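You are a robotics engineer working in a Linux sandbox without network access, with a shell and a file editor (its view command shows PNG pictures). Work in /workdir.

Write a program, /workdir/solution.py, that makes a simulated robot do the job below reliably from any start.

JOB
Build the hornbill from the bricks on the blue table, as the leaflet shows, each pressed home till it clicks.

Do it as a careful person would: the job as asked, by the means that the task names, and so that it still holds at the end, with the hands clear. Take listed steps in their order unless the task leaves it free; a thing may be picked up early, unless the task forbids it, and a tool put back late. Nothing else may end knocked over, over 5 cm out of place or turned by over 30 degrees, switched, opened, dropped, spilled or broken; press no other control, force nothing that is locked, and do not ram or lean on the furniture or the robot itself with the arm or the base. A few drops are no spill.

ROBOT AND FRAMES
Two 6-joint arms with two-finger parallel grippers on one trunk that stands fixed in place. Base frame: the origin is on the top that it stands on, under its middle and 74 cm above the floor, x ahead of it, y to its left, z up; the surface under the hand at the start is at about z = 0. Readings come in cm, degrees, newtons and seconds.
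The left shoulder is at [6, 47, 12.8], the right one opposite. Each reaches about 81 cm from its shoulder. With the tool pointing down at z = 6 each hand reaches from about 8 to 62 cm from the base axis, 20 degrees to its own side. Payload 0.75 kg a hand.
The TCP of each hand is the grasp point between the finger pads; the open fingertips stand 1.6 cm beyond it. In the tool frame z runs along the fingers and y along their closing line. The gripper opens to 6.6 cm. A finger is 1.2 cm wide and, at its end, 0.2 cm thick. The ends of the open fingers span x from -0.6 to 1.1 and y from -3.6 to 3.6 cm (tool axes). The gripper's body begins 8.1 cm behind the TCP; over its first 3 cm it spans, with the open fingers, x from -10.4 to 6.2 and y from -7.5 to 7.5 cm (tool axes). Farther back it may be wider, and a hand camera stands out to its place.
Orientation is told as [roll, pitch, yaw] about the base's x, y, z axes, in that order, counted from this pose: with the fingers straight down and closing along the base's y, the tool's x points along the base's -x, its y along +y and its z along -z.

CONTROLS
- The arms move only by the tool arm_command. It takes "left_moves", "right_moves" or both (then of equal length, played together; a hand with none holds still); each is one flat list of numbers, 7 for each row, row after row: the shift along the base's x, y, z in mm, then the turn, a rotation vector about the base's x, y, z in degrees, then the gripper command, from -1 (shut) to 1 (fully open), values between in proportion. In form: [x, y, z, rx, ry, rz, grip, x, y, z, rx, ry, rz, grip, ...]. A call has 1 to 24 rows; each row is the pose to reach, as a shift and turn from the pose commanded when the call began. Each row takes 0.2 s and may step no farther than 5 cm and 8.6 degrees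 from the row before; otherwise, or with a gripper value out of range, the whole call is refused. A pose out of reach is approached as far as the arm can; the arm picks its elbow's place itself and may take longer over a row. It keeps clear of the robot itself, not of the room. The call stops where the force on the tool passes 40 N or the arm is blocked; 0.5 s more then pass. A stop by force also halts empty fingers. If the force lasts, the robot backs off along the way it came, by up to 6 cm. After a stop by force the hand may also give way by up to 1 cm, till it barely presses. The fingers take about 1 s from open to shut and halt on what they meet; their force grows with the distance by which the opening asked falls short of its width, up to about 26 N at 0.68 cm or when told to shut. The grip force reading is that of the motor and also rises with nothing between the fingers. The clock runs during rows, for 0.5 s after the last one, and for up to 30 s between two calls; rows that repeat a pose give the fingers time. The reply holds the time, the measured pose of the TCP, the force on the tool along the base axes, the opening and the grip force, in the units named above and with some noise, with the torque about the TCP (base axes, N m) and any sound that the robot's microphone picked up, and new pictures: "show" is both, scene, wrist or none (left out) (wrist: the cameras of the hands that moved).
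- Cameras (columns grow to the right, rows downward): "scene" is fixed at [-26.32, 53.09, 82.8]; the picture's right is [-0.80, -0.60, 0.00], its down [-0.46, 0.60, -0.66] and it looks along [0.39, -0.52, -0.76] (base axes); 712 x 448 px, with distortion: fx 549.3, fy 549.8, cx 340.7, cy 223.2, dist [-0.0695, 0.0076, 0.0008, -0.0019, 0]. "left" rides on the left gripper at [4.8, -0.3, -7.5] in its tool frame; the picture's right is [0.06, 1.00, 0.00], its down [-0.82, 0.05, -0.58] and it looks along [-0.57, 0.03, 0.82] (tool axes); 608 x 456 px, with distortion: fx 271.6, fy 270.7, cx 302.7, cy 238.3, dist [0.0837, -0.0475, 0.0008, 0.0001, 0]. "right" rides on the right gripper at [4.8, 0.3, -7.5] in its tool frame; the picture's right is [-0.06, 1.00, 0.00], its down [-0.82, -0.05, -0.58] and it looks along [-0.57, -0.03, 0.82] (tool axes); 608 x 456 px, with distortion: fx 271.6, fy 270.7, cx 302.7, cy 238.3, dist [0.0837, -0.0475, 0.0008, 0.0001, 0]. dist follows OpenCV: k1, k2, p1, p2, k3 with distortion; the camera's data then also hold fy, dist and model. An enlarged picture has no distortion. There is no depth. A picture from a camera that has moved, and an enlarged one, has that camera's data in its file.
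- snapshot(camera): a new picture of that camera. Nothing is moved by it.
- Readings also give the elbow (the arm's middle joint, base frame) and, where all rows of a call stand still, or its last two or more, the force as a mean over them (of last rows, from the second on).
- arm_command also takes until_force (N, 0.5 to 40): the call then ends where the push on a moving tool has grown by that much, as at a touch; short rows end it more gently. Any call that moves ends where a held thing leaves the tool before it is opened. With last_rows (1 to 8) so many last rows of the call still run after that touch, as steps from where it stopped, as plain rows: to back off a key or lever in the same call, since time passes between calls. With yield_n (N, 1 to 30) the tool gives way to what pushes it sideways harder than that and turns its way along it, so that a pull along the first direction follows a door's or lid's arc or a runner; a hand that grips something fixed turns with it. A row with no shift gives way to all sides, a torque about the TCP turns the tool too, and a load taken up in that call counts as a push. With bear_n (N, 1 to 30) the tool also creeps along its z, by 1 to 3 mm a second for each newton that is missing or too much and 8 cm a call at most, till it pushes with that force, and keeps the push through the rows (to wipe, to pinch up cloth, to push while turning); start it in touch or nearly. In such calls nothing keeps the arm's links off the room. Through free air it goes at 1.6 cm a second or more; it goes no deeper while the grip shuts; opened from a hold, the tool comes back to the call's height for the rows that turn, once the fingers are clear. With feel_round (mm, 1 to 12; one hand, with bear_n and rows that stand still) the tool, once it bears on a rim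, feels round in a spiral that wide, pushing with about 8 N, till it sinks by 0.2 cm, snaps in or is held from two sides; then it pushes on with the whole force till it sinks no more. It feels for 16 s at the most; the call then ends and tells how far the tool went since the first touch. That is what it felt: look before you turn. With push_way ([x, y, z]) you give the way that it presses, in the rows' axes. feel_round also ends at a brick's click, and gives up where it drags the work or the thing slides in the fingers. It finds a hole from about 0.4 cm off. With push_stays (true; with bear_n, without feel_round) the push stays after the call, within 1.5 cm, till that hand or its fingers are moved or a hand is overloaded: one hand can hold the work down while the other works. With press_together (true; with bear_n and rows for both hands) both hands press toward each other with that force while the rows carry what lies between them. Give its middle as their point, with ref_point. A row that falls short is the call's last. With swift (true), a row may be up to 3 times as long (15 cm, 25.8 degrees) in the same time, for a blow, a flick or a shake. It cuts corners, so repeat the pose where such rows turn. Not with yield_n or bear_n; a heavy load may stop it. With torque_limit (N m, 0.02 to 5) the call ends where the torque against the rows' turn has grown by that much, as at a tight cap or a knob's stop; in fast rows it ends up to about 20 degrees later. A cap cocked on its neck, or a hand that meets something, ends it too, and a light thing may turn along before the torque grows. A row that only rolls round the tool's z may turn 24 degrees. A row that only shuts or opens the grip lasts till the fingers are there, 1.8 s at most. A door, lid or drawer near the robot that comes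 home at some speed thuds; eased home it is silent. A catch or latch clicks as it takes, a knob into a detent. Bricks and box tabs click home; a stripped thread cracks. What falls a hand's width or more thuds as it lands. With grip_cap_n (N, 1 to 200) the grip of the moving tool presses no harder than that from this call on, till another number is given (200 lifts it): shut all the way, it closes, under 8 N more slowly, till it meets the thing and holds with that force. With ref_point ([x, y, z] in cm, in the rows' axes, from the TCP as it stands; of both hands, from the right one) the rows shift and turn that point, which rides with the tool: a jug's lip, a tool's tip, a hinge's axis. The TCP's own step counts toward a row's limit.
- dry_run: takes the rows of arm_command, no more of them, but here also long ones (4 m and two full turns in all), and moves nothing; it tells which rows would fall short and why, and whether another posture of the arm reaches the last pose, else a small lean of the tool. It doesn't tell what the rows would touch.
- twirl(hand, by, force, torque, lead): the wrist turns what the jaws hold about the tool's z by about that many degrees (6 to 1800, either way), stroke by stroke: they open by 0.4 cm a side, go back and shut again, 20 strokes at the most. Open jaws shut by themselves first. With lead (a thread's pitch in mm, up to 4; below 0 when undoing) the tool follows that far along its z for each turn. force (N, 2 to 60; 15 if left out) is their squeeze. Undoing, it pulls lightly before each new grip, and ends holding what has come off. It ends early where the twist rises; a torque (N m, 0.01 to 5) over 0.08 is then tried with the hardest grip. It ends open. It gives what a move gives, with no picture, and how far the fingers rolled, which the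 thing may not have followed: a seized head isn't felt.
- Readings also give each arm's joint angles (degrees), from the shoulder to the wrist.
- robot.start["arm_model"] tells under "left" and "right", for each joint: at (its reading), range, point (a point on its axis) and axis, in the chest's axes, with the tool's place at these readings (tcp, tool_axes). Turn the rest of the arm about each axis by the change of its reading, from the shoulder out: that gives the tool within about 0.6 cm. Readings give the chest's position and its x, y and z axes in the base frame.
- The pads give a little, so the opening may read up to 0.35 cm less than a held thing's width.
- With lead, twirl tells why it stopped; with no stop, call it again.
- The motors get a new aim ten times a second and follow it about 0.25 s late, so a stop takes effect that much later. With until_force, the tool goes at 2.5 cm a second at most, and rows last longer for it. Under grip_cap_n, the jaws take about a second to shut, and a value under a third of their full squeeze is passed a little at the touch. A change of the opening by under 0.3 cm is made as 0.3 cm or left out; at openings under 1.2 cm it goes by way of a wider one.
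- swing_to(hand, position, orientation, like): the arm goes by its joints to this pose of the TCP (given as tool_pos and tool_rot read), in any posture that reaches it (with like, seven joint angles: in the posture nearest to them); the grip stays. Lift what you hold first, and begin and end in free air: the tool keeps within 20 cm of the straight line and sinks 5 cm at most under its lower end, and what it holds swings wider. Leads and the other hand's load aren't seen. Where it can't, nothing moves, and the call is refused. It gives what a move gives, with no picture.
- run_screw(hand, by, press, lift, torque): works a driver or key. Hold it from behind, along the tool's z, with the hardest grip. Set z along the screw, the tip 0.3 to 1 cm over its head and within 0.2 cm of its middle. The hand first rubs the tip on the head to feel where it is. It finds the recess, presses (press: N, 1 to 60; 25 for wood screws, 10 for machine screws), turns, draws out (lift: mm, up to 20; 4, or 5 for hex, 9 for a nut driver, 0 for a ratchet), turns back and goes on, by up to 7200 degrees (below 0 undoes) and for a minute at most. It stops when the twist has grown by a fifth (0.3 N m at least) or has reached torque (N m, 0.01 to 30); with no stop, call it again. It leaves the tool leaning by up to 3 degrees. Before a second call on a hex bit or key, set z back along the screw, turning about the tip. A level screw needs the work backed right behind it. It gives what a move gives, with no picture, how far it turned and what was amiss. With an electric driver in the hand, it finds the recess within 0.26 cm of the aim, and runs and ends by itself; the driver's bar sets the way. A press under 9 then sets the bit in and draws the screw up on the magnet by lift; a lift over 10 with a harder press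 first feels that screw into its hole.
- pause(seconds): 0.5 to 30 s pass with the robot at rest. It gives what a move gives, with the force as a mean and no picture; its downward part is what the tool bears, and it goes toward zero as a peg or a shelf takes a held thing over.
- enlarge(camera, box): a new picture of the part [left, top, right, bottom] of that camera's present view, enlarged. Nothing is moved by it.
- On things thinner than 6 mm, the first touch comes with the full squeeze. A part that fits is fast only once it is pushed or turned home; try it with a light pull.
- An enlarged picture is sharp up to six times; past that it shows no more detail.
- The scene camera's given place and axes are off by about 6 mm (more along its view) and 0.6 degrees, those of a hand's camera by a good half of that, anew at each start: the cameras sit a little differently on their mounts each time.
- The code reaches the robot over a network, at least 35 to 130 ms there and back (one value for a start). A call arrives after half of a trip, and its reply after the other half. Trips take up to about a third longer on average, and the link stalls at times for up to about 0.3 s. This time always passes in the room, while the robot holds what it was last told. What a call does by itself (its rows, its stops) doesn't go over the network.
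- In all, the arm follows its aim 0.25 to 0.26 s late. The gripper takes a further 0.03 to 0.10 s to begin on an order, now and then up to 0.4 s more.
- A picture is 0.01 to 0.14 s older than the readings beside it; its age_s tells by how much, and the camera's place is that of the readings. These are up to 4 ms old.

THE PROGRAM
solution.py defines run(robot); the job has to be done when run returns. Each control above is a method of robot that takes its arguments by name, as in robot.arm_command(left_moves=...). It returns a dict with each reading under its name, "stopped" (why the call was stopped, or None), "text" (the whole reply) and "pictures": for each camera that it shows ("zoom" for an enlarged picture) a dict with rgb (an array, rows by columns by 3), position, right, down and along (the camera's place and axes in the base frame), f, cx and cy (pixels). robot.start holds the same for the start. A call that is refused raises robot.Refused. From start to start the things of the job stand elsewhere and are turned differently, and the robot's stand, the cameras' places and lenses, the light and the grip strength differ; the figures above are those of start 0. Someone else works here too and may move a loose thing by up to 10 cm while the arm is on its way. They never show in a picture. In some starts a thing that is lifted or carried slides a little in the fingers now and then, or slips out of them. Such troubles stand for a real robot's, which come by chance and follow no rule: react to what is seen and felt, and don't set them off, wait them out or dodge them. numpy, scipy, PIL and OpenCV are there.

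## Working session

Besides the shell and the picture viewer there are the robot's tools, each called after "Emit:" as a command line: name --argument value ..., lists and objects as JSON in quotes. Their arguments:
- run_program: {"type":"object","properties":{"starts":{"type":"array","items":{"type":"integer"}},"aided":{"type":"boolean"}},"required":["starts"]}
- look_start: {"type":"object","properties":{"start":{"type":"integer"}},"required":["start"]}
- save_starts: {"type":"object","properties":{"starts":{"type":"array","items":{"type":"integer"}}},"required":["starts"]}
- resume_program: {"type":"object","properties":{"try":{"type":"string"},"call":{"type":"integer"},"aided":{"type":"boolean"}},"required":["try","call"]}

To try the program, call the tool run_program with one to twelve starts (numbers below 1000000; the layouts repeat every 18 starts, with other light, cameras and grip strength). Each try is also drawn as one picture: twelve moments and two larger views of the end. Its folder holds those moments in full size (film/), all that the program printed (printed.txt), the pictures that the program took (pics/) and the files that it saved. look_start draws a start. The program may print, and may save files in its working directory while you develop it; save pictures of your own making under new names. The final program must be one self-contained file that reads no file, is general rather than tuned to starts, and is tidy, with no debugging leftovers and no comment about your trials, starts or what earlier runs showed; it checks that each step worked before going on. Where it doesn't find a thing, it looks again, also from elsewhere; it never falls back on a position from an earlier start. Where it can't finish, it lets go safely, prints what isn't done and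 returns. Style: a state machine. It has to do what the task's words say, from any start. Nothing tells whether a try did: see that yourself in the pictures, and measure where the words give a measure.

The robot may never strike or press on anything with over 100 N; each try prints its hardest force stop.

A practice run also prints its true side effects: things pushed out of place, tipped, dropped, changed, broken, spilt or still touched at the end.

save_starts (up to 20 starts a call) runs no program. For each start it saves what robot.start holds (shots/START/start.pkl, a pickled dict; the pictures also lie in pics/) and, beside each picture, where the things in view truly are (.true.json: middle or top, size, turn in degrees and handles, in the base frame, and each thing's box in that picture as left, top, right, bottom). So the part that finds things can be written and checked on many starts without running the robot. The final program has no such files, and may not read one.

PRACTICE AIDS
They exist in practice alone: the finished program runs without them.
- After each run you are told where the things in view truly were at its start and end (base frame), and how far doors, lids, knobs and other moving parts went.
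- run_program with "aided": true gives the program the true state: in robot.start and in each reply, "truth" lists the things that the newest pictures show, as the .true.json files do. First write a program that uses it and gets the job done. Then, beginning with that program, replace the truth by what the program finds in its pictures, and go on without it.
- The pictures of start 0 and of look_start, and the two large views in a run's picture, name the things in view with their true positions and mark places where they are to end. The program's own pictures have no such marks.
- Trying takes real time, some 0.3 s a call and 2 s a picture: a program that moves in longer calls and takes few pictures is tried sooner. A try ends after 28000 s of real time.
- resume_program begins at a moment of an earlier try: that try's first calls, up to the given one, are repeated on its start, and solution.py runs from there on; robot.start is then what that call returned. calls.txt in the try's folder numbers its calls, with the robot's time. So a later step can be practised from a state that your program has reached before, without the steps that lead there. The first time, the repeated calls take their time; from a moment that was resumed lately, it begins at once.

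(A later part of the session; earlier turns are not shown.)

```bash
cd /workdir && cat src/f_job.py
```

```text
# ----------------------------------------------------------------------------
# The job, as a state machine: each state is a method that returns the next one
# ----------------------------------------------------------------------------

COLOURS = ("brown", "white", "black", "yellow", "red")
STATIONS = [(45, 22, 0), (70, 38, 0), (25, 38, 0), (95, 30, 160), (0, 22, 0), (45, 30, 160), (48, 46, 0), (0, 38, 0)]
STUD_TOP = 0.40           # a brick's height over its seat when it stands on the studs
MOST_STATES, MOST_HALTS, MOST_STROKES = 400, 25, 14


def pair_up(blobs, things, limit=6.0):
    """Which blob shows which known thing: the nearest pairs first, each used once."""
    pairs = sorted(((thing.distance_to(blob.point), i, j) for i, blob in enumerate(blobs)
                    for j, thing in enumerate(things) if thing.kind.colour == blob.colour))
    found = {}
    for distance, i, j in pairs:
        if distance < limit and things[j] not in found and blobs[i] not in found.values():
            found[things[j]] = blobs[i]
    return found


def nearest_twin(kind, place, like):
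    return min((place @ twin for twin in kind.twins()), key=lambda twin: norm(turn_vector(inverse(like) @ twin)))


class Builder:
    def __init__(self, robot):
        self.arms = [Arm(robot, side) for side in ("left", "right")]
        self.eyes = {arm: Camera(robot, arm.side, arm) for arm in self.arms}
        self.scene = Camera(robot, "scene")
        self.table = Table(self.arms)
        self.arm = self.arms[0]            # the arm at work; the other one is parked
        self.brick, self.grip = None, None     # the brick in question, and where to grip it
        self.hold = None                   # that brick's pose in the grip's frame while it is held
        self.miss = None                   # its pose in the frame of its seat
        self.mirages, self.taboo = [], []  # things that a close look didn't bear out; spots not to use
        self.halts, self.trouble = 0, "it took too many tries"

    def run(self):
        state = self.prepare
        for _ in range(MOST_STATES):
            note("state", state.__name__, self.arm.side, self.table.built)  # dev
            try:
                state = state()
            except Halted as halt:
                note("HALT", halt)  # dev
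                self.halts, self.trouble = self.halts + 1, str(halt).strip()
                state = self.recover if self.halts < MOST_HALTS else None
            if state is None:
                break
            if self.hold is not None and self.arm.gap < 2.0:
                state = self.dropped
        self.leave()

    @property
    def step(self):
        return STEPS[self.table.built]

    # -- Moving ---------------------------------------------------------------

    def travel(self, goal, opening=None):
        load = () if self.hold is None else carry(self.hold, self.brick.kind.solid.corners)
        self.arm.go(goal, self.table.way(self.arm, goal, load), opening=opening)

    @staticmethod
    def station(arm, inward, distance, wrist=0, height=28):
        return arm.pose_of((-np.sign(arm.shoulder[1]) * inward, distance, height, wrist, 0, 0))

    def park(self):
        spot = self.station(self.arm, -40, 21)
        if norm(spot[:3, 3] - self.arm.pose[:3, 3]) > 3:
            self.travel(spot)

    def work_with(self, arm):
        if arm is not self.arm:
            self.park()
            self.arm = arm

    # -- Looking --------------------------------------------------------------

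    def look(self, camera, box=None, for_model=False):
        """A new picture without the held brick and, unless it is wanted, without the model."""
        view = camera.look(box)
        if self.hold is not None and camera.arm is self.arm:
            view.valid &= ~outline_mask(view, [self.brick.kind.hull], camera.mount @ self.hold)
        if self.table.built and self.table.model and not for_model:
            view.valid &= ~outline_mask(view, self.table.model.kind.covers, inverse(view.pose) @ self.table.model.place)
        return view

    def examine(self, camera, blob, view=None):
        """The kind and place of what a blob shows, from an enlarged picture; None if it is no part."""
        is_model = blob.colour == "green"
        if view is None or not blob.whole:
            view = self.look(camera, camera.box_round(blob.point, 10.0 if is_model else 5.5), is_model)
            blobs = [other for other in find_blobs(view, [blob.colour]) if norm(other.point - blob.point) < 4]
            if not blobs:
                return None
            blob = min(blobs, key=lambda other: norm(other.point - blob.point))
        kinds = [MODELS[self.table.built]] if is_model else [kind for kind in BRICKS if kind.colour == blob.colour]
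        score, kind, place = identify(view, blob, kinds)
        note("seen", camera.name, kind.name, score, (view.pose @ place)[:3, 3], yaw_of(view.pose @ place), angle_between((view.pose @ place)[:3, 2], UP))  # dev
        return (kind, view.pose @ place) if score > 0.45 else None

    def take_stock(self, camera):
        """Add to what is known all that this camera shows."""
        table, view = self.table, self.look(camera)
        for colours in (["green"] * (table.model is None), COLOURS):
            blobs = find_blobs(view, colours)
            known = pair_up(blobs, table.bricks).values()
            for blob in blobs:
                if blob in known or pair_up([blob], self.mirages, 2.0) or (blob.colour == "green" and table.model):
                    continue
                found = self.examine(camera, blob)
                if found:
                    eye, middle = view.pose[:3, 3], carry(found[1], found[0].solid.middle)
                    spot = eye + (middle - eye) * (eye[2] - found[0].solid.middle[2]) / (eye[2] - middle[2])
                    thing = Thing(found[0], flat_pose(*spot[:2], yaw_of(found[1])), camera if camera.arm is None else None)
                    if blob.colour == "green":
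                        table.model = thing
                    elif not table.model or table.model.distance_to(spot) > 4.5:
                        table.bricks.append(thing)

    def is_all_found(self):
        colours = [brick.kind.colour for brick in self.table.bricks + [self.brick] * (self.hold is not None)]
        needed = [step.kind.colour for step in STEPS[self.table.built:]]
        return self.table.model and all(colours.count(colour) >= needed.count(colour) for colour in needed)

    def locate(self, thing):
        """Find a thing with the hand's camera, where it is thought to be or near by, and measure it."""
        camera, is_model = self.eyes[self.arm], thing is self.table.model
        for box in (camera.box_round(thing.place[:3, 3], thing.kind.radius + 3.5), None):
            view = self.look(camera, box, is_model)
            blobs = find_blobs(view, [thing.kind.colour])
            pairs = pair_up(blobs, [thing] if is_model else self.table.bricks)
            strange = [blob for blob in blobs if blob not in pairs.values()]
            for blob in [pairs[thing]] if thing in pairs else strange:
                found = self.examine(camera, blob, view if box else None)
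                if found:
                    self.learn(thing, *found)
                    return True
        return False

    def learn(self, thing, kind, place):
        """Take over a close look's result; it also tells how far off the arm and the scene camera are."""
        arm, table = self.arm, self.table
        in_grip = inverse(arm.pose) @ nearest_twin(kind, place, thing.place)
        arm.level_by(place)
        place = arm.pose @ in_grip
        shift = step_between(thing.place, place)
        note("learn", kind.name, shift[[0, 1, 5]], "lean", arm.lean_error, arm.rise_error)  # dev
        if thing.seen_by is self.scene and norm(shift[:2]) < 3.5 and abs(shift[5]) < 8:
            move = pose(pos=(*shift[:2], 0))
            self.scene.first.pose = move @ self.scene.first.pose
            table.leaflet = None if table.leaflet is None else move @ table.leaflet
            for other in table.bricks + [table.model]:
                if other and other.seen_by is self.scene:
                    other.place = move @ other.place
        thing.kind, thing.place, thing.seen_by = kind, place, arm
        if thing is not table.model:
            table.bricks = [other for other in table.bricks if other is thing
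                            or other.kind.colour != kind.colour or other.distance_to(place[:3, 3]) > 2.5]

    def sight(self, thing, view, width, screens=()):
        """A thing's place by a close picture, if it is still within width of where it was."""
        support, place = track(view, thing.kind.parts, inverse(view.pose) @ thing.place, width, screens=screens)
        note("  sight", support, step_between(thing.place, view.pose @ place))  # dev
        return view.pose @ place if support > 0.55 else None

    def measure_hold(self, view):
        """Find the held brick between the fingers; it may have slid or turned there."""
        mount, results = self.eyes[self.arm].mount, []
        for pitch in (0, -15, 15, -30, 30):
            guess = mount @ pose(turn([0, pitch, 0])) @ self.hold
            results.append(track(view, self.brick.kind.parts, guess, 0.7, (0.6, 0.6, 0.6, 6, 6, 6)))
            if results[-1][0] > 0.7:
                break
        support, place = max(results, key=lambda result: result[0])
        note("  hold", support, step_between(self.hold, inverse(mount) @ place), inverse(inverse(mount) @ place)[:3, 3])  # dev
        if support > 0.5:
            self.hold = inverse(mount) @ place
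        return support > 0.5

    def measure_miss(self, width):
        """See in one picture both the held brick and the model, and so the brick's pose over its seat."""
        camera, model = self.eyes[self.arm], self.table.model
        view = camera.look(camera.WORK_BOX)
        if not self.measure_hold(view):
            return False
        place = self.sight(model, view, width, [(self.brick.kind.solid, camera.mount @ self.hold)])
        if place is None or norm(place[:2, 3] - model.place[:2, 3]) > max(width, 0.8):
            return False
        model.place = place
        self.miss = inverse(place @ self.step.seat) @ self.arm.pose @ self.hold
        note("  MISS", 10 * self.miss[:3, 3], turn_vector(self.miss), "F", self.arm.force)  # dev
        return True

    # -- The states -----------------------------------------------------------

    def prepare(self):
        """Draw both arms back, set up their cameras and find the leaflet."""
        for arm in self.arms:
            bearing, distance, height, wrist = arm.stance(arm.pose)[:4]
            arm.go(self.station(arm, -40, 21), [np.array([bearing, min(distance, 38), max(height, 24), wrist, 0, 0]),
                                                np.array([bearing, 24, 28, 0, 0, 0])], opening=FULL_GAP)
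        for arm in self.arms:
            self.arm = arm
            for inward in (0, 30):
                if self.eyes[arm].calibrate():
                    break
                arm.go(self.station(arm, inward, 24))
            self.park()
        self.find_leaflet(self.scene)
        return self.survey

    def find_leaflet(self, camera):
        view = camera.look()
        if camera is self.scene:           # the first picture fills in what the dark arms hide now
            first, now = (cv2.GaussianBlur(each.rgb.mean(2), (0, 0), 1.5) for each in (camera.first, view))
            view.rgb = np.where((first > 1.6 * now)[..., None], camera.first.rgb, view.rgb)
        score, place = find_leaflet(view)
        note("leaflet", score, place[:2, 3], yaw_of(place))  # dev
        if score > 2.4:
            self.table.leaflet = place

    def survey(self):
        """Look for what is missing: with the scene camera, then with the hands from place to place."""
        self.park()
        self.take_stock(self.scene)
        arms = [self.arm] + [arm for arm in self.arms if arm is not self.arm and self.hold is None]
        for arm, station in ((arm, station) for half in (STATIONS[:3], STATIONS[3:]) for arm in arms for station in half):
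            if self.is_all_found():
                return self.choose
            spot = self.station(arm, *station, height=24)
            if self.table.strain(arm, [spot], FULL_GAP, self.table.obstacles()) < 1:
                self.work_with(arm)
                self.travel(spot)
                for camera in (self.scene, self.eyes[arm]):
                    if self.table.leaflet is None:
                        self.find_leaflet(camera)
                    self.take_stock(camera)
        if self.table.model and (self.hold is not None or self.candidates()):
            return self.choose
        self.trouble = f"the {self.step.kind.name if self.table.model else 'base plate'} wasn't found"
        return None

    def candidates(self):
        """The bricks for the next step or, failing that, those that a close look may show to be."""
        kind, bricks = self.step.kind, self.table.bricks
        return [brick for brick in bricks if brick.kind is kind] or \
               [brick for brick in bricks if brick.kind.colour == kind.colour and brick.seen_by not in self.arms]

    def choose(self):
        """Decide which brick to take next, with which arm, and how."""
        table = self.table
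        if table.built == len(STEPS):
            return None
        if self.hold is not None:
            return self.deliver
        wanted = self.candidates()
        if not wanted or not table.model:
            table.bricks = [brick for brick in table.bricks if brick.kind.colour != self.step.kind.colour]
            return self.survey

        def least_cost(brick, built):
            return min([cost for cost, _, _ in table.pickings(brick, built=built)] + [99])

        near = [brick for brick in table.bricks if brick not in wanted and brick.distance_to(table.model.place[:, 3]) < 17]
        walled_in = [brick for brick in near if least_cost(brick, table.built + 1) > max(3, least_cost(brick, table.built) + 2)]
        in_the_way = [brick for brick in table.bricks if brick not in wanted
                      and min(brick.distance_to(other.place[:, 3]) for other in wanted) < 7]
        for bricks in (walled_in, wanted, in_the_way):
            options = [(cost + 0.3 * (arm is not self.arm) + 0.5 * (arm is not brick.seen_by), brick, arm, grip)
                       for brick in bricks
                       for cost, arm, grip in table.pickings(brick, self.step if brick.kind is self.step.kind else None)]
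            for cost, brick, arm, grip in sorted(options, key=lambda option: option[0])[:60]:
                here, there = arm.stance(arm.pose), arm.stance(grip)
                legs = [here, *(np.r_[end[0], 30, 16, end[3:]] for end in (here, there)), arm.stance(backed(grip, LOOK_BACK)), there]
                if arm.can_take(arm.path(legs, 15, 60)):
                    note("plan", brick.kind.name, arm.side, cost, there, "WALLED" * (bricks is walled_in), "INWAY" * (bricks is in_the_way))  # dev
                    self.work_with(arm)
                    self.brick, self.grip = brick, grip
                    return self.grasp if brick.seen_by is arm else self.approach
        self.trouble = f"the {self.step.kind.name} can't be reached"
        return None

    def approach(self):
        """Go over the brick and see where exactly it is."""
        brick = self.brick
        self.travel(backed(self.grip, LOOK_BACK), opening_for(brick.kind, inverse(brick.place) @ self.grip))
        if self.locate(brick):
            return self.choose
        self.table.bricks.remove(brick)
        self.mirages.append(brick)
        return self.survey

    def grasp(self):
        """Go down round the brick by sight, shut the fingers and lift it."""
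        arm, brick, camera = self.arm, self.brick, self.eyes[self.arm]
        on_brick = inverse(brick.place) @ self.grip
        self.travel(backed(self.grip, AIM_BACK), opening_for(brick.kind, on_brick))
        for attempt in range(4):
            place = self.sight(brick, camera.look(camera.WORK_BOX), 1.5)
            if place is None or norm(turn_vector(inverse(brick.place) @ place)) > 12:
                brick.seen_by = None
                arm.go(backed(arm.pose, 3))
                return self.choose
            self.learn(brick, brick.kind, place)
            goal = brick.place @ on_brick
            off = carry(inverse(goal), arm.pose[:3, 3])
            note("  off", off)  # dev
            if norm(off * (1, 0.5, 1)) < 0.15 + 0.05 * attempt:
                break
            arm.go(goal, [arm.stance(backed(goal, max(-off[2], 0)))] * int(norm(off[:2]) > 0.4), stride=0.7)
        arm.set_fingers(0)
        width = np.ptp(brick.kind.solid.corners @ on_brick[:3, 1])
        note("  gap", arm.gap)  # dev
        if not width - 0.5 < arm.gap < width + 0.3:
            arm.set_fingers(opening_for(brick.kind, on_brick))
            arm.go(backed(arm.pose, 4))
            brick.seen_by = None
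            return self.choose
        self.hold = inverse(arm.pose) @ brick.place
        self.table.bricks.remove(brick)
        arm.rise(CARRY_HEIGHT - arm.pose[2, 3], stride=1.5)
        self.measure_hold(camera.look(camera.WORK_BOX))
        return self.deliver

    def deliver(self):
        """Decide whether the held brick goes onto its seat, or first back onto the table."""
        table = self.table
        if not table.model:
            return self.survey
        if self.brick.kind is self.step.kind:
            strain, hold = table.seating(self.arm, self.step, self.hold)
            if strain < table.easiest_seating(self.step)[0] + DETOUR + 0.5:
                self.hold = hold
                return self.fit_on if table.model.seen_by is self.arm else self.view_model
        return self.put_down

    def put_down(self):
        """Put the held brick down where it can be taken well."""
        arm, brick = self.arm, self.brick
        place = self.table.resting_place(arm, brick.kind, self.hold, self.taboo)
        if place is None:
            self.trouble = f"there is no room to put the {brick.kind.name} down"
            return None
        self.travel(raised(place @ inverse(self.hold), CARRY_HEIGHT - GRIP_HEIGHT))
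        self.lower(place)
        return self.choose

    def lower(self, place):
        """Go down till the table bears the held brick, let go of it and draw back."""
        arm, brick, camera = self.arm, self.brick, self.eyes[self.arm]
        self.measure_hold(camera.look(camera.WORK_BOX))
        grip = place @ inverse(self.hold)
        arm.go(raised(grip, 1.2), stride=1.2)
        arm.believe()
        for depth in (0.3, 0.8, 1.3, 1.8):
            arm.follow(arm.path([arm.stance(arm.aim), arm.stance(raised(grip, -depth))], 0.4))
            note("  down", arm.pose[2, 3] - arm.aim[2, 3], arm.force)  # dev
            if arm.pose[2, 3] - arm.aim[2, 3] > 0.3:
                break
        arm.ease()
        brick.place, brick.seen_by = arm.pose @ self.hold, arm
        brick.place = flat_pose(*brick.place[:2, 3], yaw_of(brick.place))
        self.table.bricks.append(brick)
        opening, self.hold = opening_for(brick.kind, inverse(self.hold)), None
        arm.set_fingers(opening)
        arm.go(backed(arm.pose, 5), stride=1.5)

    def view_model(self):
        """Look at the whole model from beside its seat, where the held brick doesn't hide it."""
        arm, table = self.arm, self.table
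        grip = table.model.place @ self.step.seat @ inverse(self.hold)
        spots = [(0.3 * abs(side - np.copysign(7.5, side)) + 0.3 * (12.5 - height),
                  raised(grip, max(height - grip[2, 3], HOVER + 1)) @ pose(pos=(0, side, 0)))
                 for side in (-7.5, 7.5, -5, 5) for height in (12.5, 10)]
        costs = [cost + table.strain(arm, [spot], 3.2, table.obstacles()) + 0.02 * norm(spot[:3, 3] - arm.pose[:3, 3])
                 for cost, spot in spots]
        self.travel(spots[np.argmin(costs)][1])
        if self.locate(table.model):
            return self.deliver
        table.model = None
        return self.survey

    def fit_on(self):
        """Bring the brick over its seat and set it onto the studs, stroke by stroke, by sight."""
        arm, model, step = self.arm, self.table.model, self.step

        def grip_for(along, height):
            return model.place @ step.seat @ pose(pos=(along * step.beside, 0, height)) @ inverse(self.hold)

        if norm(arm.pose[:3, 3] - grip_for(0, 0)[:3, 3]) > 1.5:
            self.travel(grip_for(0.6, HOVER))
        landed = False
        for stroke in range(MOST_STROKES):
            if not self.measure_miss(1.5 if stroke == 0 else 0.8):
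                break
            aside, height = norm(self.miss[:2, 3]), self.miss[2, 3]
            if stroke == 0 and height > 2:
                self.learn(model, model.kind, model.place)
            if height < STUD_TOP - 0.05 and aside < 0.15:
                return self.press
            if not list(holds_for(step, self.hold)):
                break
            on_studs = height < STUD_TOP + 0.06
            share = 0.6 if landed and aside < 0.3 else 1.0
            arm.believe(np.array([share, share, 0 if on_studs else 1, share, share, share]))
            away = model.place[:3, :3] @ step.seat[:3, 0] * 0.4 * step.beside
            landed = height < 2
            if landed:
                arm.stroke(grip_for(0, STUD_TOP + 0.1), away, 0.35)
            else:
                arm.stroke(grip_for(0.25, STUD_TOP + 0.5), away, 0)
        arm.rise(max(0.5, grip_for(0, HOVER)[2, 3] - arm.pose[2, 3]), stride=1.2)
        model.seen_by = None
        return self.deliver

    def press(self):
        """Press the brick straight down, harder and harder, till it clicks."""
        arm, force, heard = self.arm, 0.0, ""
        home = raised(arm.pose, -self.miss[2, 3])
        try:
            for most in (10, 15, 20, 25, 29, 32, 35):
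                heard = arm.follow([home] * 3, pushes=list(np.linspace(force, most, 4)[1:]))
                force = most
                note("  push", most, arm.force, arm.pose[2, 3] - home[2, 3], heard)  # dev
                if "click" in heard:
                    break
            arm.ease()
        except Halted as halt:
            note("  HALT", halt)  # dev
            heard = str(halt)
        self.measure_miss(0.8)  # dev
        return self.release

    def release(self):
        """Let go, draw back, and see that the brick sits home."""
        arm, table, step, camera = self.arm, self.table, self.step, self.eyes[self.arm]
        model, brick = table.model, self.brick
        model.place = arm.pose @ self.hold @ inverse(step.seat)
        self.hold = None
        arm.set_fingers(5.0)
        arm.rise(3.2, stride=1.0)
        view = camera.look(camera.WORK_BOX)
        whole = self.sight(Thing(MODELS[table.built + 1], model.place), view, 0.7)
        if whole is not None:
            seat = inverse(view.pose) @ whole @ step.seat
            place, support = fit_edges(view, brick.kind.parts, seat, (0.1, 0.1, 0.3, 1, 1, 1), (8, 5, 3, 2))
            rest = fit_edges(view, model.kind.parts, inverse(view.pose) @ whole, (0.3, 0.3, 0.3, 1, 1, 1), (6, 3, 2),
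                             [(brick.kind.solid, place)])[0]
            miss = inverse(rest @ step.seat) @ place
            note("  HOME", support.mean(), 10 * miss[:3, 3], turn_vector(miss))  # dev
            table.built += 1
            model.kind, model.place = MODELS[table.built], whole
            return self.choose
        self.trouble = "lost"
        return None

    def dropped(self):
        """The brick has left the fingers: open them and look for it."""
        self.hold = None
        self.arm.set_fingers(5.2)
        self.arm.rise(max(2.0, 9 - self.arm.pose[2, 3]))
        return self.survey

    def recover(self):
        """After a move that ended early, get clear and decide anew."""
        self.arm.set_fingers(self.arm.opening)
        if self.hold is None:
            self.arm.rise(3)
            if self.brick:
                self.brick.seen_by = None
        return self.choose

    def leave(self):
        """Put down what is held, take the hands away and tell how it stands."""
        try:
            if self.hold is not None:
                place = self.table.model and self.table.resting_place(self.arm, self.brick.kind, self.hold, [])
                if place is not None:
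                    self.travel(raised(place @ inverse(self.hold), CARRY_HEIGHT - GRIP_HEIGHT))
                    self.lower(place)
            self.park()
        except Halted as halt:
            print("The hand couldn't get clear:", halt)
        if self.table.built == len(STEPS):
            print("The hornbill is built.")
        else:
            print(f"Not done: {self.trouble}. Still to go on:", ", ".join(step.kind.name for step in STEPS[self.table.built:]))


def run(robot):
    Builder(robot).run()
```

```bash
cd /workdir && cat src/a_geom.py src/b_fit.py src/c_arm.py
```

```text
import cv2
import numpy as np
from scipy.spatial.transform import Rotation

# ----------------------------------------------------------------------------
# Poses (4 x 4 matrices, centimetres, degrees)
# ----------------------------------------------------------------------------

UP = np.array([0.0, 0.0, 1.0])
FINGERS_DOWN = np.diag([-1.0, 1.0, -1.0])


def pose(rot=None, pos=(0, 0, 0)):
    out = np.eye(4)
    if rot is not None:
        out[:3, :3] = rot
    out[:3, 3] = pos
    return out


def turn(vector):
    return Rotation.from_rotvec(np.asarray(vector, float), degrees=True).as_matrix()


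def turn_vector(rot):
    return Rotation.from_matrix(rot[:3, :3]).as_rotvec(degrees=True)


def flat_pose(x, y, yaw, z=0.0):
    return pose(turn([0, 0, yaw]), (x, y, z))


def inverse(a):
    return pose(a[:3, :3].T, -a[:3, :3].T @ a[:3, 3])


def carry(a, points):
    return np.asarray(points, float) @ a[:3, :3].T + a[:3, 3]


def yaw_of(a):
    return float(np.degrees(np.arctan2(a[1, 0], a[0, 0])))


def wrap(angle):
    return (angle + 180.0) % 360.0 - 180.0


def norm(vector):
    return float(np.linalg.norm(vector))


def unit(vector):
    vector = np.asarray(vector, float)
    return vector / np.maximum(np.linalg.norm(vector, axis=-1, keepdims=True), 1e-9)


def angle_between(a, b):
    return float(np.degrees(np.arccos(np.clip(unit(a) @ unit(b), -1, 1))))


def turn_onto(a, b):
    """The least rotation that takes direction a to direction b."""
    return turn(unit(np.cross(a, b)) * angle_between(a, b))


# ----------------------------------------------------------------------------
# The bricks
# ----------------------------------------------------------------------------

PITCH, BRICK_H, PLATE_H, LIP_H = 1.6, 1.92, 0.64, 0.66
STUD_R, HOLE_R, STUD_H, PLAY = 0.462, 0.296, 0.42, 0.02


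class Solid:
    """A convex side profile (x, z) drawn out along y, with hollow studs on top."""

    def __init__(self, profile, half_width, studs=(), step=0.16):
        profile = np.array(profile, float)
        self.studs = np.array(studs, float).reshape(-1, 2)
        self.top = profile[:, 1].max()
        self.half = np.array([np.abs(profile[:, 0]).max(), half_width])
        self.corners = np.array([(x, y, z) for x, z in profile for y in (-half_width, half_width)])
        self.middle = np.array([0, 0, self.top / 2])
        normals, offsets, lines = [(0, 1, 0), (0, -1, 0)], [half_width] * 2, []
        for (x0, z0), (x1, z1) in zip(profile, np.roll(profile, -1, axis=0)):
            normals.append(unit([z1 - z0, 0, x0 - x1]))
            offsets.append(normals[-1] @ (x0, 0, z0))
            lines.append(((x0, -half_width, z0), (x0, half_width, z0)))
            lines += [((x0, y, z0), (x1, y, z1)) for y in (-half_width, half_width)]
        self.normals, self.offsets = np.array(normals, float), np.array(offsets)
        points, tangents, kinds = [], [], []
        for a, b in np.array(lines):
            count = max(1, round(norm(b - a) / step))
            points.append(a + np.outer((np.arange(count) + 0.5) / count, b - a))
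            tangents.append(np.tile(unit(b - a), (count, 1)))
            kinds.append(np.zeros(count, int))
        rims = ((STUD_R, STUD_H), (HOLE_R, STUD_H), (STUD_R, 0.0))
        for x, y in self.studs:
            for kind, (radius, z) in enumerate(rims, 1):
                a = np.linspace(0, 2 * np.pi, round(2 * np.pi * radius / step), endpoint=False)
                points.append(np.c_[x + radius * np.cos(a), y + radius * np.sin(a), 0 * a + self.top + z])
                tangents.append(np.c_[-np.sin(a), np.cos(a), 0 * a])
                kinds.append(np.full(len(a), kind))
        self.points, self.tangents, self.kinds = map(np.concatenate, (points, tangents, kinds))

    def distance(self, points):
        """How far points (in this solid's frame) lie outside it and its studs, at the least."""
        studs = STUD_H * (self.normals[:, 2] > 0.99) * (len(self.studs) > 0)
        return (points @ self.normals.T - self.offsets - studs).max(-1)

    def hides(self, points, eye, grow=-0.012):
        """Which points (in this solid's frame) it hides from the eye."""
        rays = eye - points
        room = self.offsets + grow - points @ self.normals.T
        rate = rays @ self.normals.T
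        rate[np.abs(rate) < 1e-9] = 1e-9
        t = room / rate
        hidden = np.where(rate < 0, t, 0).max(1).clip(0) < np.where(rate > 0, t, 1).min(1).clip(None, 1)
        if len(self.studs):
            rise = np.where(np.abs(rays[:, 2]) < 1e-9, 1e-9, rays[:, 2])
            ends = (np.array([[self.top], [self.top + STUD_H + grow]]) - points[:, 2]) / rise
            t0, t1 = ends.min(0).clip(0), ends.max(0).clip(None, 1)
            pick = np.flatnonzero((t0 < t1) & ~hidden)
            flat = rays[pick, None, :2]
            away = self.studs[None] - points[pick, None, :2]
            t = (away * flat).sum(2) / np.maximum((flat ** 2).sum(2), 1e-9)
            t = np.clip(t, t0[pick, None], t1[pick, None])
            hidden[pick] = (((away - t[..., None] * flat) ** 2).sum(2) < (STUD_R + grow) ** 2).any(1)
        return hidden


def brick_solid(long, wide=2, height=BRICK_H, sloped=False):
    """Its origin is the middle of its foot; a slope falls toward +x from one row of studs."""
    x, y = long * PITCH / 2 - PLAY, wide * PITCH / 2 - PLAY
    top = [(x, LIP_H), (PITCH - x, height)] if sloped else [(x, height)]
    studs = [((i - (long - 1) / 2) * PITCH, (j - (wide - 1) / 2) * PITCH)
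             for i in range(1 if sloped else long) for j in range(wide)]
    return Solid([(-x, 0), (x, 0), *top, (-x, height)], y, studs)


# ----------------------------------------------------------------------------
# Pictures, and fitting the edges of known solids to them
# ----------------------------------------------------------------------------

class View:
    """A picture freed of distortion, with the camera's pose as the robot reads it."""

    def __init__(self, picture):
        self.rgb = np.ascontiguousarray(picture["rgb"], np.uint8)
        self.height, self.width = self.rgb.shape[:2]
        self.f = np.array([picture["f"], picture.get("fy", picture["f"])], float)
        self.c = np.array([picture["cx"], picture["cy"]], float)
        self.valid = np.ones(self.rgb.shape[:2], bool)
        if np.any(picture.get("dist", 0)):
            lens = np.array([[self.f[0], 0, self.c[0]], [0, self.f[1], self.c[1]], [0, 0, 1]])
            u, v = cv2.initUndistortRectifyMap(lens, np.array(picture["dist"], float), None, lens,
                                               (self.width, self.height), cv2.CV_32FC1)
            self.rgb = cv2.remap(self.rgb, u, v, cv2.INTER_CUBIC, borderMode=cv2.BORDER_REPLICATE)
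            self.valid = (u >= 0) & (v >= 0) & (u <= self.width - 1) & (v <= self.height - 1)
        axes = np.array([picture["right"], picture["down"], picture["along"]], float).T
        self.pose = pose(Rotation.from_matrix(axes).as_matrix(), picture["position"])
        self._slopes = None

    def pixels(self, points):
        """Points in the camera's frame to pixels."""
        return points[..., :2] / np.maximum(points[..., 2:], 1e-3) * self.f + self.c

    def rays(self, pixels):
        flat = (np.asarray(pixels, float) - self.c) / self.f
        return np.concatenate([flat, np.ones_like(flat[..., :1])], -1)

    def inside(self, pixels, margin=0):
        return ((pixels >= margin) & (pixels <= np.array([self.width, self.height]) - 1 - margin)).all(-1)

    def lookup(self, image, pixels):
        u = np.clip(np.rint(pixels[..., 0]), 0, self.width - 1).astype(int)
        v = np.clip(np.rint(pixels[..., 1]), 0, self.height - 1).astype(int)
        return image[v, u]

    def slopes(self):
        """The colour gradient as three planes (xx, xy, yy), in units of the picture's grain."""
        if self._slopes is None:
            tone = np.sqrt(cv2.GaussianBlur(self.rgb.astype(np.float32), (0, 0), 0.8) + 12)
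            grey = tone.mean(2, keepdims=True)
            tone = np.concatenate([grey, 0.6 * (tone - grey)], 2)
            gx, gy = cv2.Scharr(tone, -1, 1, 0), cv2.Scharr(tone, -1, 0, 1)
            planes = np.dstack([(gx * gx).sum(2), (gx * gy).sum(2), (gy * gy).sum(2)])
            self._slopes = planes / max(np.percentile(planes[::3, ::3, 0] + planes[::3, ::3, 2], 45), 0.05)
        return self._slopes

    def edge_strength(self, pixels, normals):
        """How strong an edge with these normals is at these pixels (rows share a normal)."""
        s = cv2.remap(self.slopes(), pixels.astype(np.float32), None, cv2.INTER_LINEAR)
        nx, ny = normals[:, :1], normals[:, 1:]
        across = s[..., 0] * nx * nx + 2 * s[..., 1] * nx * ny + s[..., 2] * ny * ny
        whole = s[..., 0] + s[..., 2] + 1e-6
        return np.sqrt(across.clip(0)) * (across / whole).clip(0, 1) ** 3


def visible_edges(view, parts, place, screens=()):
    """Edge points and tangents (in the body's frame) that show when it lies at place.

    parts and screens list (solid, pose): parts in the body's frame, screens in the camera's.
    """
    points = np.concatenate([carry(at, solid.points) for solid, at in parts])
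    tangents = np.concatenate([solid.tangents @ at[:3, :3].T for solid, at in parts])
    kinds = np.concatenate([solid.kinds for solid, _ in parts])
    seen = carry(place, points)
    pixels = view.pixels(seen)
    keep = (seen[:, 2] > 1) & view.inside(pixels, 3) & view.lookup(view.valid, pixels)
    blockers = [(solid, place @ at, -0.012) for solid, at in parts] + [(s, at, 0.06) for s, at in screens]
    for solid, at, grow in blockers:
        back = inverse(at)
        keep[keep] = ~solid.hides(carry(back, seen[keep]), back[:3, 3], grow)
    return points[keep], tangents[keep], kinds[keep]


def edge_pixels(view, place, points, tangents):
    """Pixels, normals, and how each moves along its normal with the body's shift and turn."""
    seen = carry(place, points)
    pixels = view.pixels(seen)
    along = unit(view.pixels(seen + 0.01 * tangents @ place[:3, :3].T) - pixels)
    normals = np.c_[-along[:, 1], along[:, 0]]
    scaled = normals * view.f / seen[:, 2:]
    pull = np.c_[scaled, -(scaled * seen[:, :2]).sum(1) / seen[:, 2]] @ place[:3, :3]
    return pixels, normals, np.c_[pull, np.radians(np.cross(points, pull))]


def edge_support(view, place, points, tangents):
    """For each edge point, from 0 to 1, whether the picture has an edge right there."""
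    if not len(points):
        return np.zeros(0)
    pixels, normals, _ = edge_pixels(view, place, points, tangents)
    offsets = np.array([-2.5, -0.8, 0, 0.8, 2.5])
    strength = view.edge_strength(pixels[:, None] + offsets[:, None] * normals[:, None], normals)
    here = strength[:, 1:4].max(1)
    ridge = (here / (strength[:, [0, 4]].max(1) + 1e-6)).clip(0, 1.2) / 1.2
    return here ** 2 / (here ** 2 + 2.5 ** 2) * ridge ** 2


def fit_edges(view, parts, place, slack, reach=(8, 4, 2.5), screens=()):
    """Refine a body's pose in the camera's frame.

    slack tells how far it may be from place: three shifts (cm) and three turns (degrees) in
    its own axes. reach lists the search widths in pixels. Gives the pose and the edges' support.
    """
    anchor = place
    stiffness = np.diag(1 / np.square(np.asarray(slack, float)))
    for width in reach:
        points, tangents, _ = visible_edges(view, parts, place, screens)
        if len(points) < 12:
            return place, np.zeros(1)
        pixels, normals, rates = edge_pixels(view, place, points, tangents)
        offsets = np.arange(-np.ceil(1.6 * width) - 1, np.ceil(1.6 * width) + 1.1, 0.5)
        strength = view.edge_strength(pixels[:, None] + offsets[:, None] * normals[:, None], normals)
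        before, here, after = strength[:, :-2], strength[:, 1:-1], strength[:, 2:]
        weight = np.where((here > before) & (here >= after), here ** 2 / (here ** 2 + 3.0 ** 2), 0)
        spots = offsets[1:-1] + 0.25 * (after - before) / np.maximum(2 * here - before - after, 1e-6)
        best = np.argsort(-weight, axis=1)[:, :8]
        weight, spots = np.take_along_axis(weight, best, 1), np.take_along_axis(spots, best, 1)
        off = inverse(anchor) @ place
        off = np.r_[off[:3, 3], turn_vector(off)]
        step = np.zeros(6)
        for sigma in np.geomspace(0.6 * width, max(0.7, 0.2 * width), 10):
            misses = spots - (rates @ step)[:, None]
            votes = weight * np.exp(-0.5 * (misses / sigma) ** 2)
            total = votes.sum(1)
            miss = (votes * misses).sum(1) / (total + 1e-9)
            trust = total / (total + 0.25) / (6 * sigma ** 2)
            normal = (rates.T * trust) @ rates + stiffness
            step += np.linalg.solve(normal, rates.T @ (trust * miss) - stiffness @ (off + step))
        place = place @ pose(turn(step[3:]), step[:3])
    return place, edge_support(view, place, points, tangents)


def slide_search(view, parts, place, width, screens=(), count=1):
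    """Poses to which the body comes when its edges slide over the picture to where they fit."""
    points, tangents, _ = visible_edges(view, parts, place, screens)
    if len(points) < 12:
        return []
    every = max(1, len(points) // 260)
    pixels, normals, _ = edge_pixels(view, place, points[::every], tangents[::every])
    stride = max(1.5, width / 20)
    line = np.arange(-width, width + 0.1, stride)
    shifts = np.stack(np.meshgrid(line, line), -1).reshape(-1, 2)
    strength = view.edge_strength(pixels[:, None] + shifts[None], normals)
    score = (strength ** 2 / (strength ** 2 + 3.0 ** 2)).mean(0).reshape(len(line), -1).astype(np.float32)
    peaks = np.flatnonzero(score >= cv2.dilate(score, np.ones((5, 5))))
    peaks = peaks[np.argsort(-score.ravel()[peaks])[:count]]
    middle = carry(place, points.mean(0))
    moves = [view.rays(view.pixels(middle) + shifts[k]) * middle[2] - middle for k in peaks]
    return [(float(score.ravel()[k]), pose(pos=move) @ place) for k, move in zip(peaks, moves)]


# ----------------------------------------------------------------------------
# The arms. All poses are those of the grip: the point between the fingertips.
# ----------------------------------------------------------------------------

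TIPS = pose(pos=(0.3, 0, 1.6))                               # the grip in the tool's frame
FULL_GAP = 6.6
JOINTS = [0, 1, 3, 4, 5, 6]
DEAD_BAND = np.array([0.4, 0.7, 0.5, 0.4, 0.5, 0.85])        # degrees that a joint trails its command
GIVE = np.array([0, 0.23, 0.24, 0, 0, 0])                    # degrees that it yields per N m
UPPER_AND_FOREARM, WRIST_TO_TIPS, WRIST_LIMIT = 60.2, 21.6, 168.0


class Halted(Exception):
    """A move ended early: the arm met something, or the brick left the fingers."""


def nudged(a, step):
    """The pose shifted and turned by a step of six numbers in the base's axes."""
    return pose(turn(step[3:]) @ a[:3, :3], a[:3, 3] + step[:3])


def step_between(a, b):
    return np.r_[b[:3, 3] - a[:3, 3], turn_vector(b[:3, :3] @ a[:3, :3].T)]


def raised(a, height):
    return pose(pos=(0, 0, height)) @ a


class Arm:
    """One arm with its gripper. It commands each joint ahead by that joint's dead band."""

    def __init__(self, robot, side):
        self.robot, self.side = robot, side
        model = robot.start["arm_model"][side]
        chest = pose(Rotation.from_matrix(np.transpose(robot.start["chest axes"])).as_matrix(),
                     robot.start["chest position"])
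        self.zero = np.array(model["at"])[JOINTS]
        self.pivots = carry(chest, model["point"])[JOINTS]
        self.axes = unit(np.array(model["axis"])[JOINTS]) @ chest[:3, :3].T
        axes = Rotation.from_matrix(np.transpose(model["tool_axes"])).as_matrix()
        self.home = chest @ pose(axes, model["tcp"]) @ TIPS
        self.shoulder = self.pivots[1]
        self.lean_error, self.rise_error = np.zeros(3), 0.0
        self.read(robot.start)
        self.aim = self.pose               # where the command brings the grip if nothing is in the way
        self.lead = np.zeros(6)            # how far the command is ahead of the aim, joint by joint
        self.opening = FULL_GAP

    def read(self, reply):
        side = self.side
        rot = Rotation.from_euler("xyz", reply[side + "_tool_rot"], degrees=True).as_matrix()
        self.pose = self.corrected(pose(rot @ FINGERS_DOWN, reply[side + "_tool_pos"]) @ TIPS)
        self.joints = np.array(reply[side + "_joint angles"])[JOINTS]
        self.gap = reply[side + "_finger_gap"]
        self.force = np.array(reply[side + "_wrist_force"])

    def bearing(self, grip):
        return np.degrees(np.arctan2(*(grip[:2, 3] - self.shoulder[:2])[::-1]))

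    def corrected(self, grip, way=1):
        """A pose as the motors read it, put right by what the camera has shown (way -1: back)."""
        return nudged(grip, way * np.r_[0, 0, self.rise_error, turn([0, 0, self.bearing(grip)]) @ self.lean_error])

    def level_by(self, place):
        """Correct the readings so that a thing seen at this place stands level on the table."""
        tilt = turn_onto(place[:3, 2], UP)
        height = (self.pose[:3, 3] + tilt @ (place[:3, 3] - self.pose[:3, 3]))[2]
        self.lean_error = self.lean_error + turn([0, 0, -self.bearing(self.pose)]) @ turn_vector(tilt)
        self.rise_error -= height
        step = np.r_[0, 0, -height, turn_vector(tilt)]
        self.pose, self.aim = nudged(self.pose, step), nudged(self.aim, step)

    def forward(self, joints):
        """The grip's pose at these joint angles, and its step for a degree of each joint."""
        chain, pivots, axes = np.eye(4), [], []
        for axis, pivot, rot in zip(self.axes, self.pivots, turn(self.axes * (joints - self.zero)[:, None])):
            pivots.append(carry(chain, pivot))
            axes.append(chain[:3, :3] @ axis)
            chain = chain @ pose(rot, pivot - rot @ pivot)
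        grip = chain @ self.home
        return grip, np.r_[np.radians(np.cross(axes, grip[:3, 3] - pivots)).T, np.transpose(axes)]

    def solve(self, goal, joints):
        for _ in range(4):
            grip, rates = self.forward(joints)
            change = np.linalg.solve(rates.T @ rates + 1e-5 * np.eye(6), rates.T @ step_between(grip, goal))
            joints = joints + np.clip(change, -15, 15)
        return joints, rates

    def stance(self, grip):
        """A pose as bearing and distance from the shoulder, height, wrist angle and two tilts."""
        bearing, tilt = self.bearing(grip), turn_onto(-UP, grip[:3, 2])
        wrist = wrap(yaw_of(tilt.T @ grip[:3, :3] @ FINGERS_DOWN) - bearing)
        return np.r_[bearing, norm(grip[:2, 3] - self.shoulder[:2]), grip[2, 3], wrist, turn_vector(tilt)[:2]]

    def pose_of(self, stance):
        bearing, distance, height, wrist, *tilt = stance
        x, y = self.shoulder[:2] + distance * turn([0, 0, bearing])[:2, 0]
        return pose(turn([*tilt, 0]) @ turn([0, 0, bearing + wrist]) @ FINGERS_DOWN, (x, y, height))

    def spare_reach(self, grips):
        """By how much the arm could reach beyond the farthest of these poses."""
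        wrists = grips[:, :3, 3] - WRIST_TO_TIPS * grips[:, :3, 2]
        return UPPER_AND_FOREARM - np.linalg.norm(wrists - self.shoulder, axis=1).max()

    def can_take(self, grips):
        """Whether the robot's own check lets the arm go to these poses, one after the other."""
        start, rows = self.corrected(self.aim, -1) @ inverse(TIPS), []
        yaw = self.stance(self.aim)[[0, 3]].sum()
        for grip in grips:
            step = step_between(start, self.corrected(grip, -1) @ inverse(TIPS))
            wanted = self.stance(grip)[[0, 3]].sum() - yaw
            ways = [step[3:] + laps * 360 * unit(step[3:]) for laps in (0, -1)]
            rows += [*10 * step[:3], *min(ways, key=lambda way: abs(way[2] - wanted)), 1.0]
        try:
            return "short" not in self.robot.dry_run(**{self.side + "_moves": rows})["text"]
        except self.robot.Refused:
            return False

    def path(self, stances, stride=3.0, twist=6.5):
        """Poses along these stances, a row apart."""
        poses = []
        for a, b in zip(stances, stances[1:]):
            change = b - a
            length = norm([np.radians(change[0]) * max(a[1], b[1]), *change[1:3]])
            angle = abs(change[0] + change[3]) + norm(change[4:])
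            count = int(np.ceil(max(length / stride, angle / twist, 1e-3)))
            poses += [self.pose_of(a + change * k / count) for k in range(1, count + 1)]
        return poses

    def believe(self, share=1.0):
        """Take this share of the last miss as lasting, so that the next move makes up for it."""
        self.aim = nudged(self.aim, step_between(self.aim, self.pose) * share)

    def follow(self, poses, opening=None, pushes=None):
        """Go through these poses, a row each, pushing down by so many newtons. Gives what was heard."""
        self.opening = self.opening if opening is None else opening
        start = self.corrected(self.aim, -1)
        joints, rates = self.solve(start, self.joints)
        rows = [(nudged(start, rates @ self.lead), self.aim)]
        for aim, push in zip(poses, pushes or [None] * len(poses)):
            goal, before = self.corrected(aim, -1), joints
            joints, rates = self.solve(goal, joints)
            if push is None:
                self.lead = np.clip(self.lead + 8 * (joints - before), -DEAD_BAND, DEAD_BAND)
            else:
                self.lead = -GIVE * np.degrees(rates[2]) * push / 100
            last = rows[-1][0]
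            step = step_between(last, nudged(goal, rates @ self.lead))
            count = int(max(norm(step[:3]) / 4.6, norm(step[3:]) / 8.3)) + 1
            rows += [(nudged(last, step * k / count), aim) for k in range(1, count + 1)]
        heard = ""
        while len(rows) > 1:
            tools = [command @ inverse(TIPS) for command, _ in rows[:22]]
            moves = [[*step_between(tools[0], tool) * [10, 10, 10, 1, 1, 1], 2 * self.opening / FULL_GAP - 1]
                     for tool in tools[1:]]
            reply = self.robot.arm_command(**{self.side + "_moves": np.ravel(moves).tolist()})
            self.read(reply)
            rows = rows[len(moves):]
            self.aim, heard = rows[0][1], heard + str(reply.get("heard") or "")
            miss = step_between(self.aim, self.pose)
            if reply["stopped"] or norm(miss[:3]) > 3.0 or norm(miss[3:]) > 10:
                self.aim, self.lead = self.pose, np.zeros(6)
                raise Halted(f"{heard} {reply['stopped'] or 'the arm fell short'}")
        return heard

    def go(self, goal, via=(), stride=3.0, opening=None):
        self.believe()
        self.follow(self.path([self.stance(self.pose), *via, self.stance(goal)], stride), opening)

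    def rise(self, height, stride=3.0):
        self.go(raised(self.pose, height), stride=stride)

    def set_fingers(self, opening):
        self.follow([self.aim] * 2, opening)

    def ease(self):
        """Stop pushing: command the grip to where it is."""
        self.follow([self.pose] * 2, pushes=[0, 0])

    def stroke(self, goal, away, depth):
        """Back off, come down onto the goal with every joint on the move, and go on down by depth.

        Joints that all arrive from a known side stop much more exactly than after a small correction.
        """
        rates = self.solve(self.corrected(goal, -1), self.joints)[1]
        down = np.linalg.solve(rates, np.r_[-1.2 * UP, 0, 0, 0])
        change = down + np.linalg.solve(rates, np.r_[-away, 0, 0, 0])
        way = np.sign(np.where(np.abs(change) > 0.15, change, down))
        way[0] = np.sign(change[0]) if abs(change[0]) > 0.15 else 1
        way[3] = np.sign(rates[:3, 0] @ rates[:3, 3]) * way[0]
        way[5] = 1
        back = -rates @ (way * np.maximum(np.abs(change), (0.4, 0.35, 0.35, 0.4, 0.35, 0.8)))
        start = nudged(goal, back)
        poses = [raised(self.aim, 0.6)] if self.aim[2, 3] < goal[2, 3] + 0.6 else []
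        poses += self.path([self.stance((poses or [self.aim])[0]), self.stance(start)], 1.2) + [start]
        poses += [nudged(goal, back * share) for share in (0.78, 0.58, 0.4, 0.25, 0.13, 0.05, 0)]
        poses += [raised(goal, -depth * share) for share in (0.33, 0.67, 1) if depth]
        return self.follow(poses)
```

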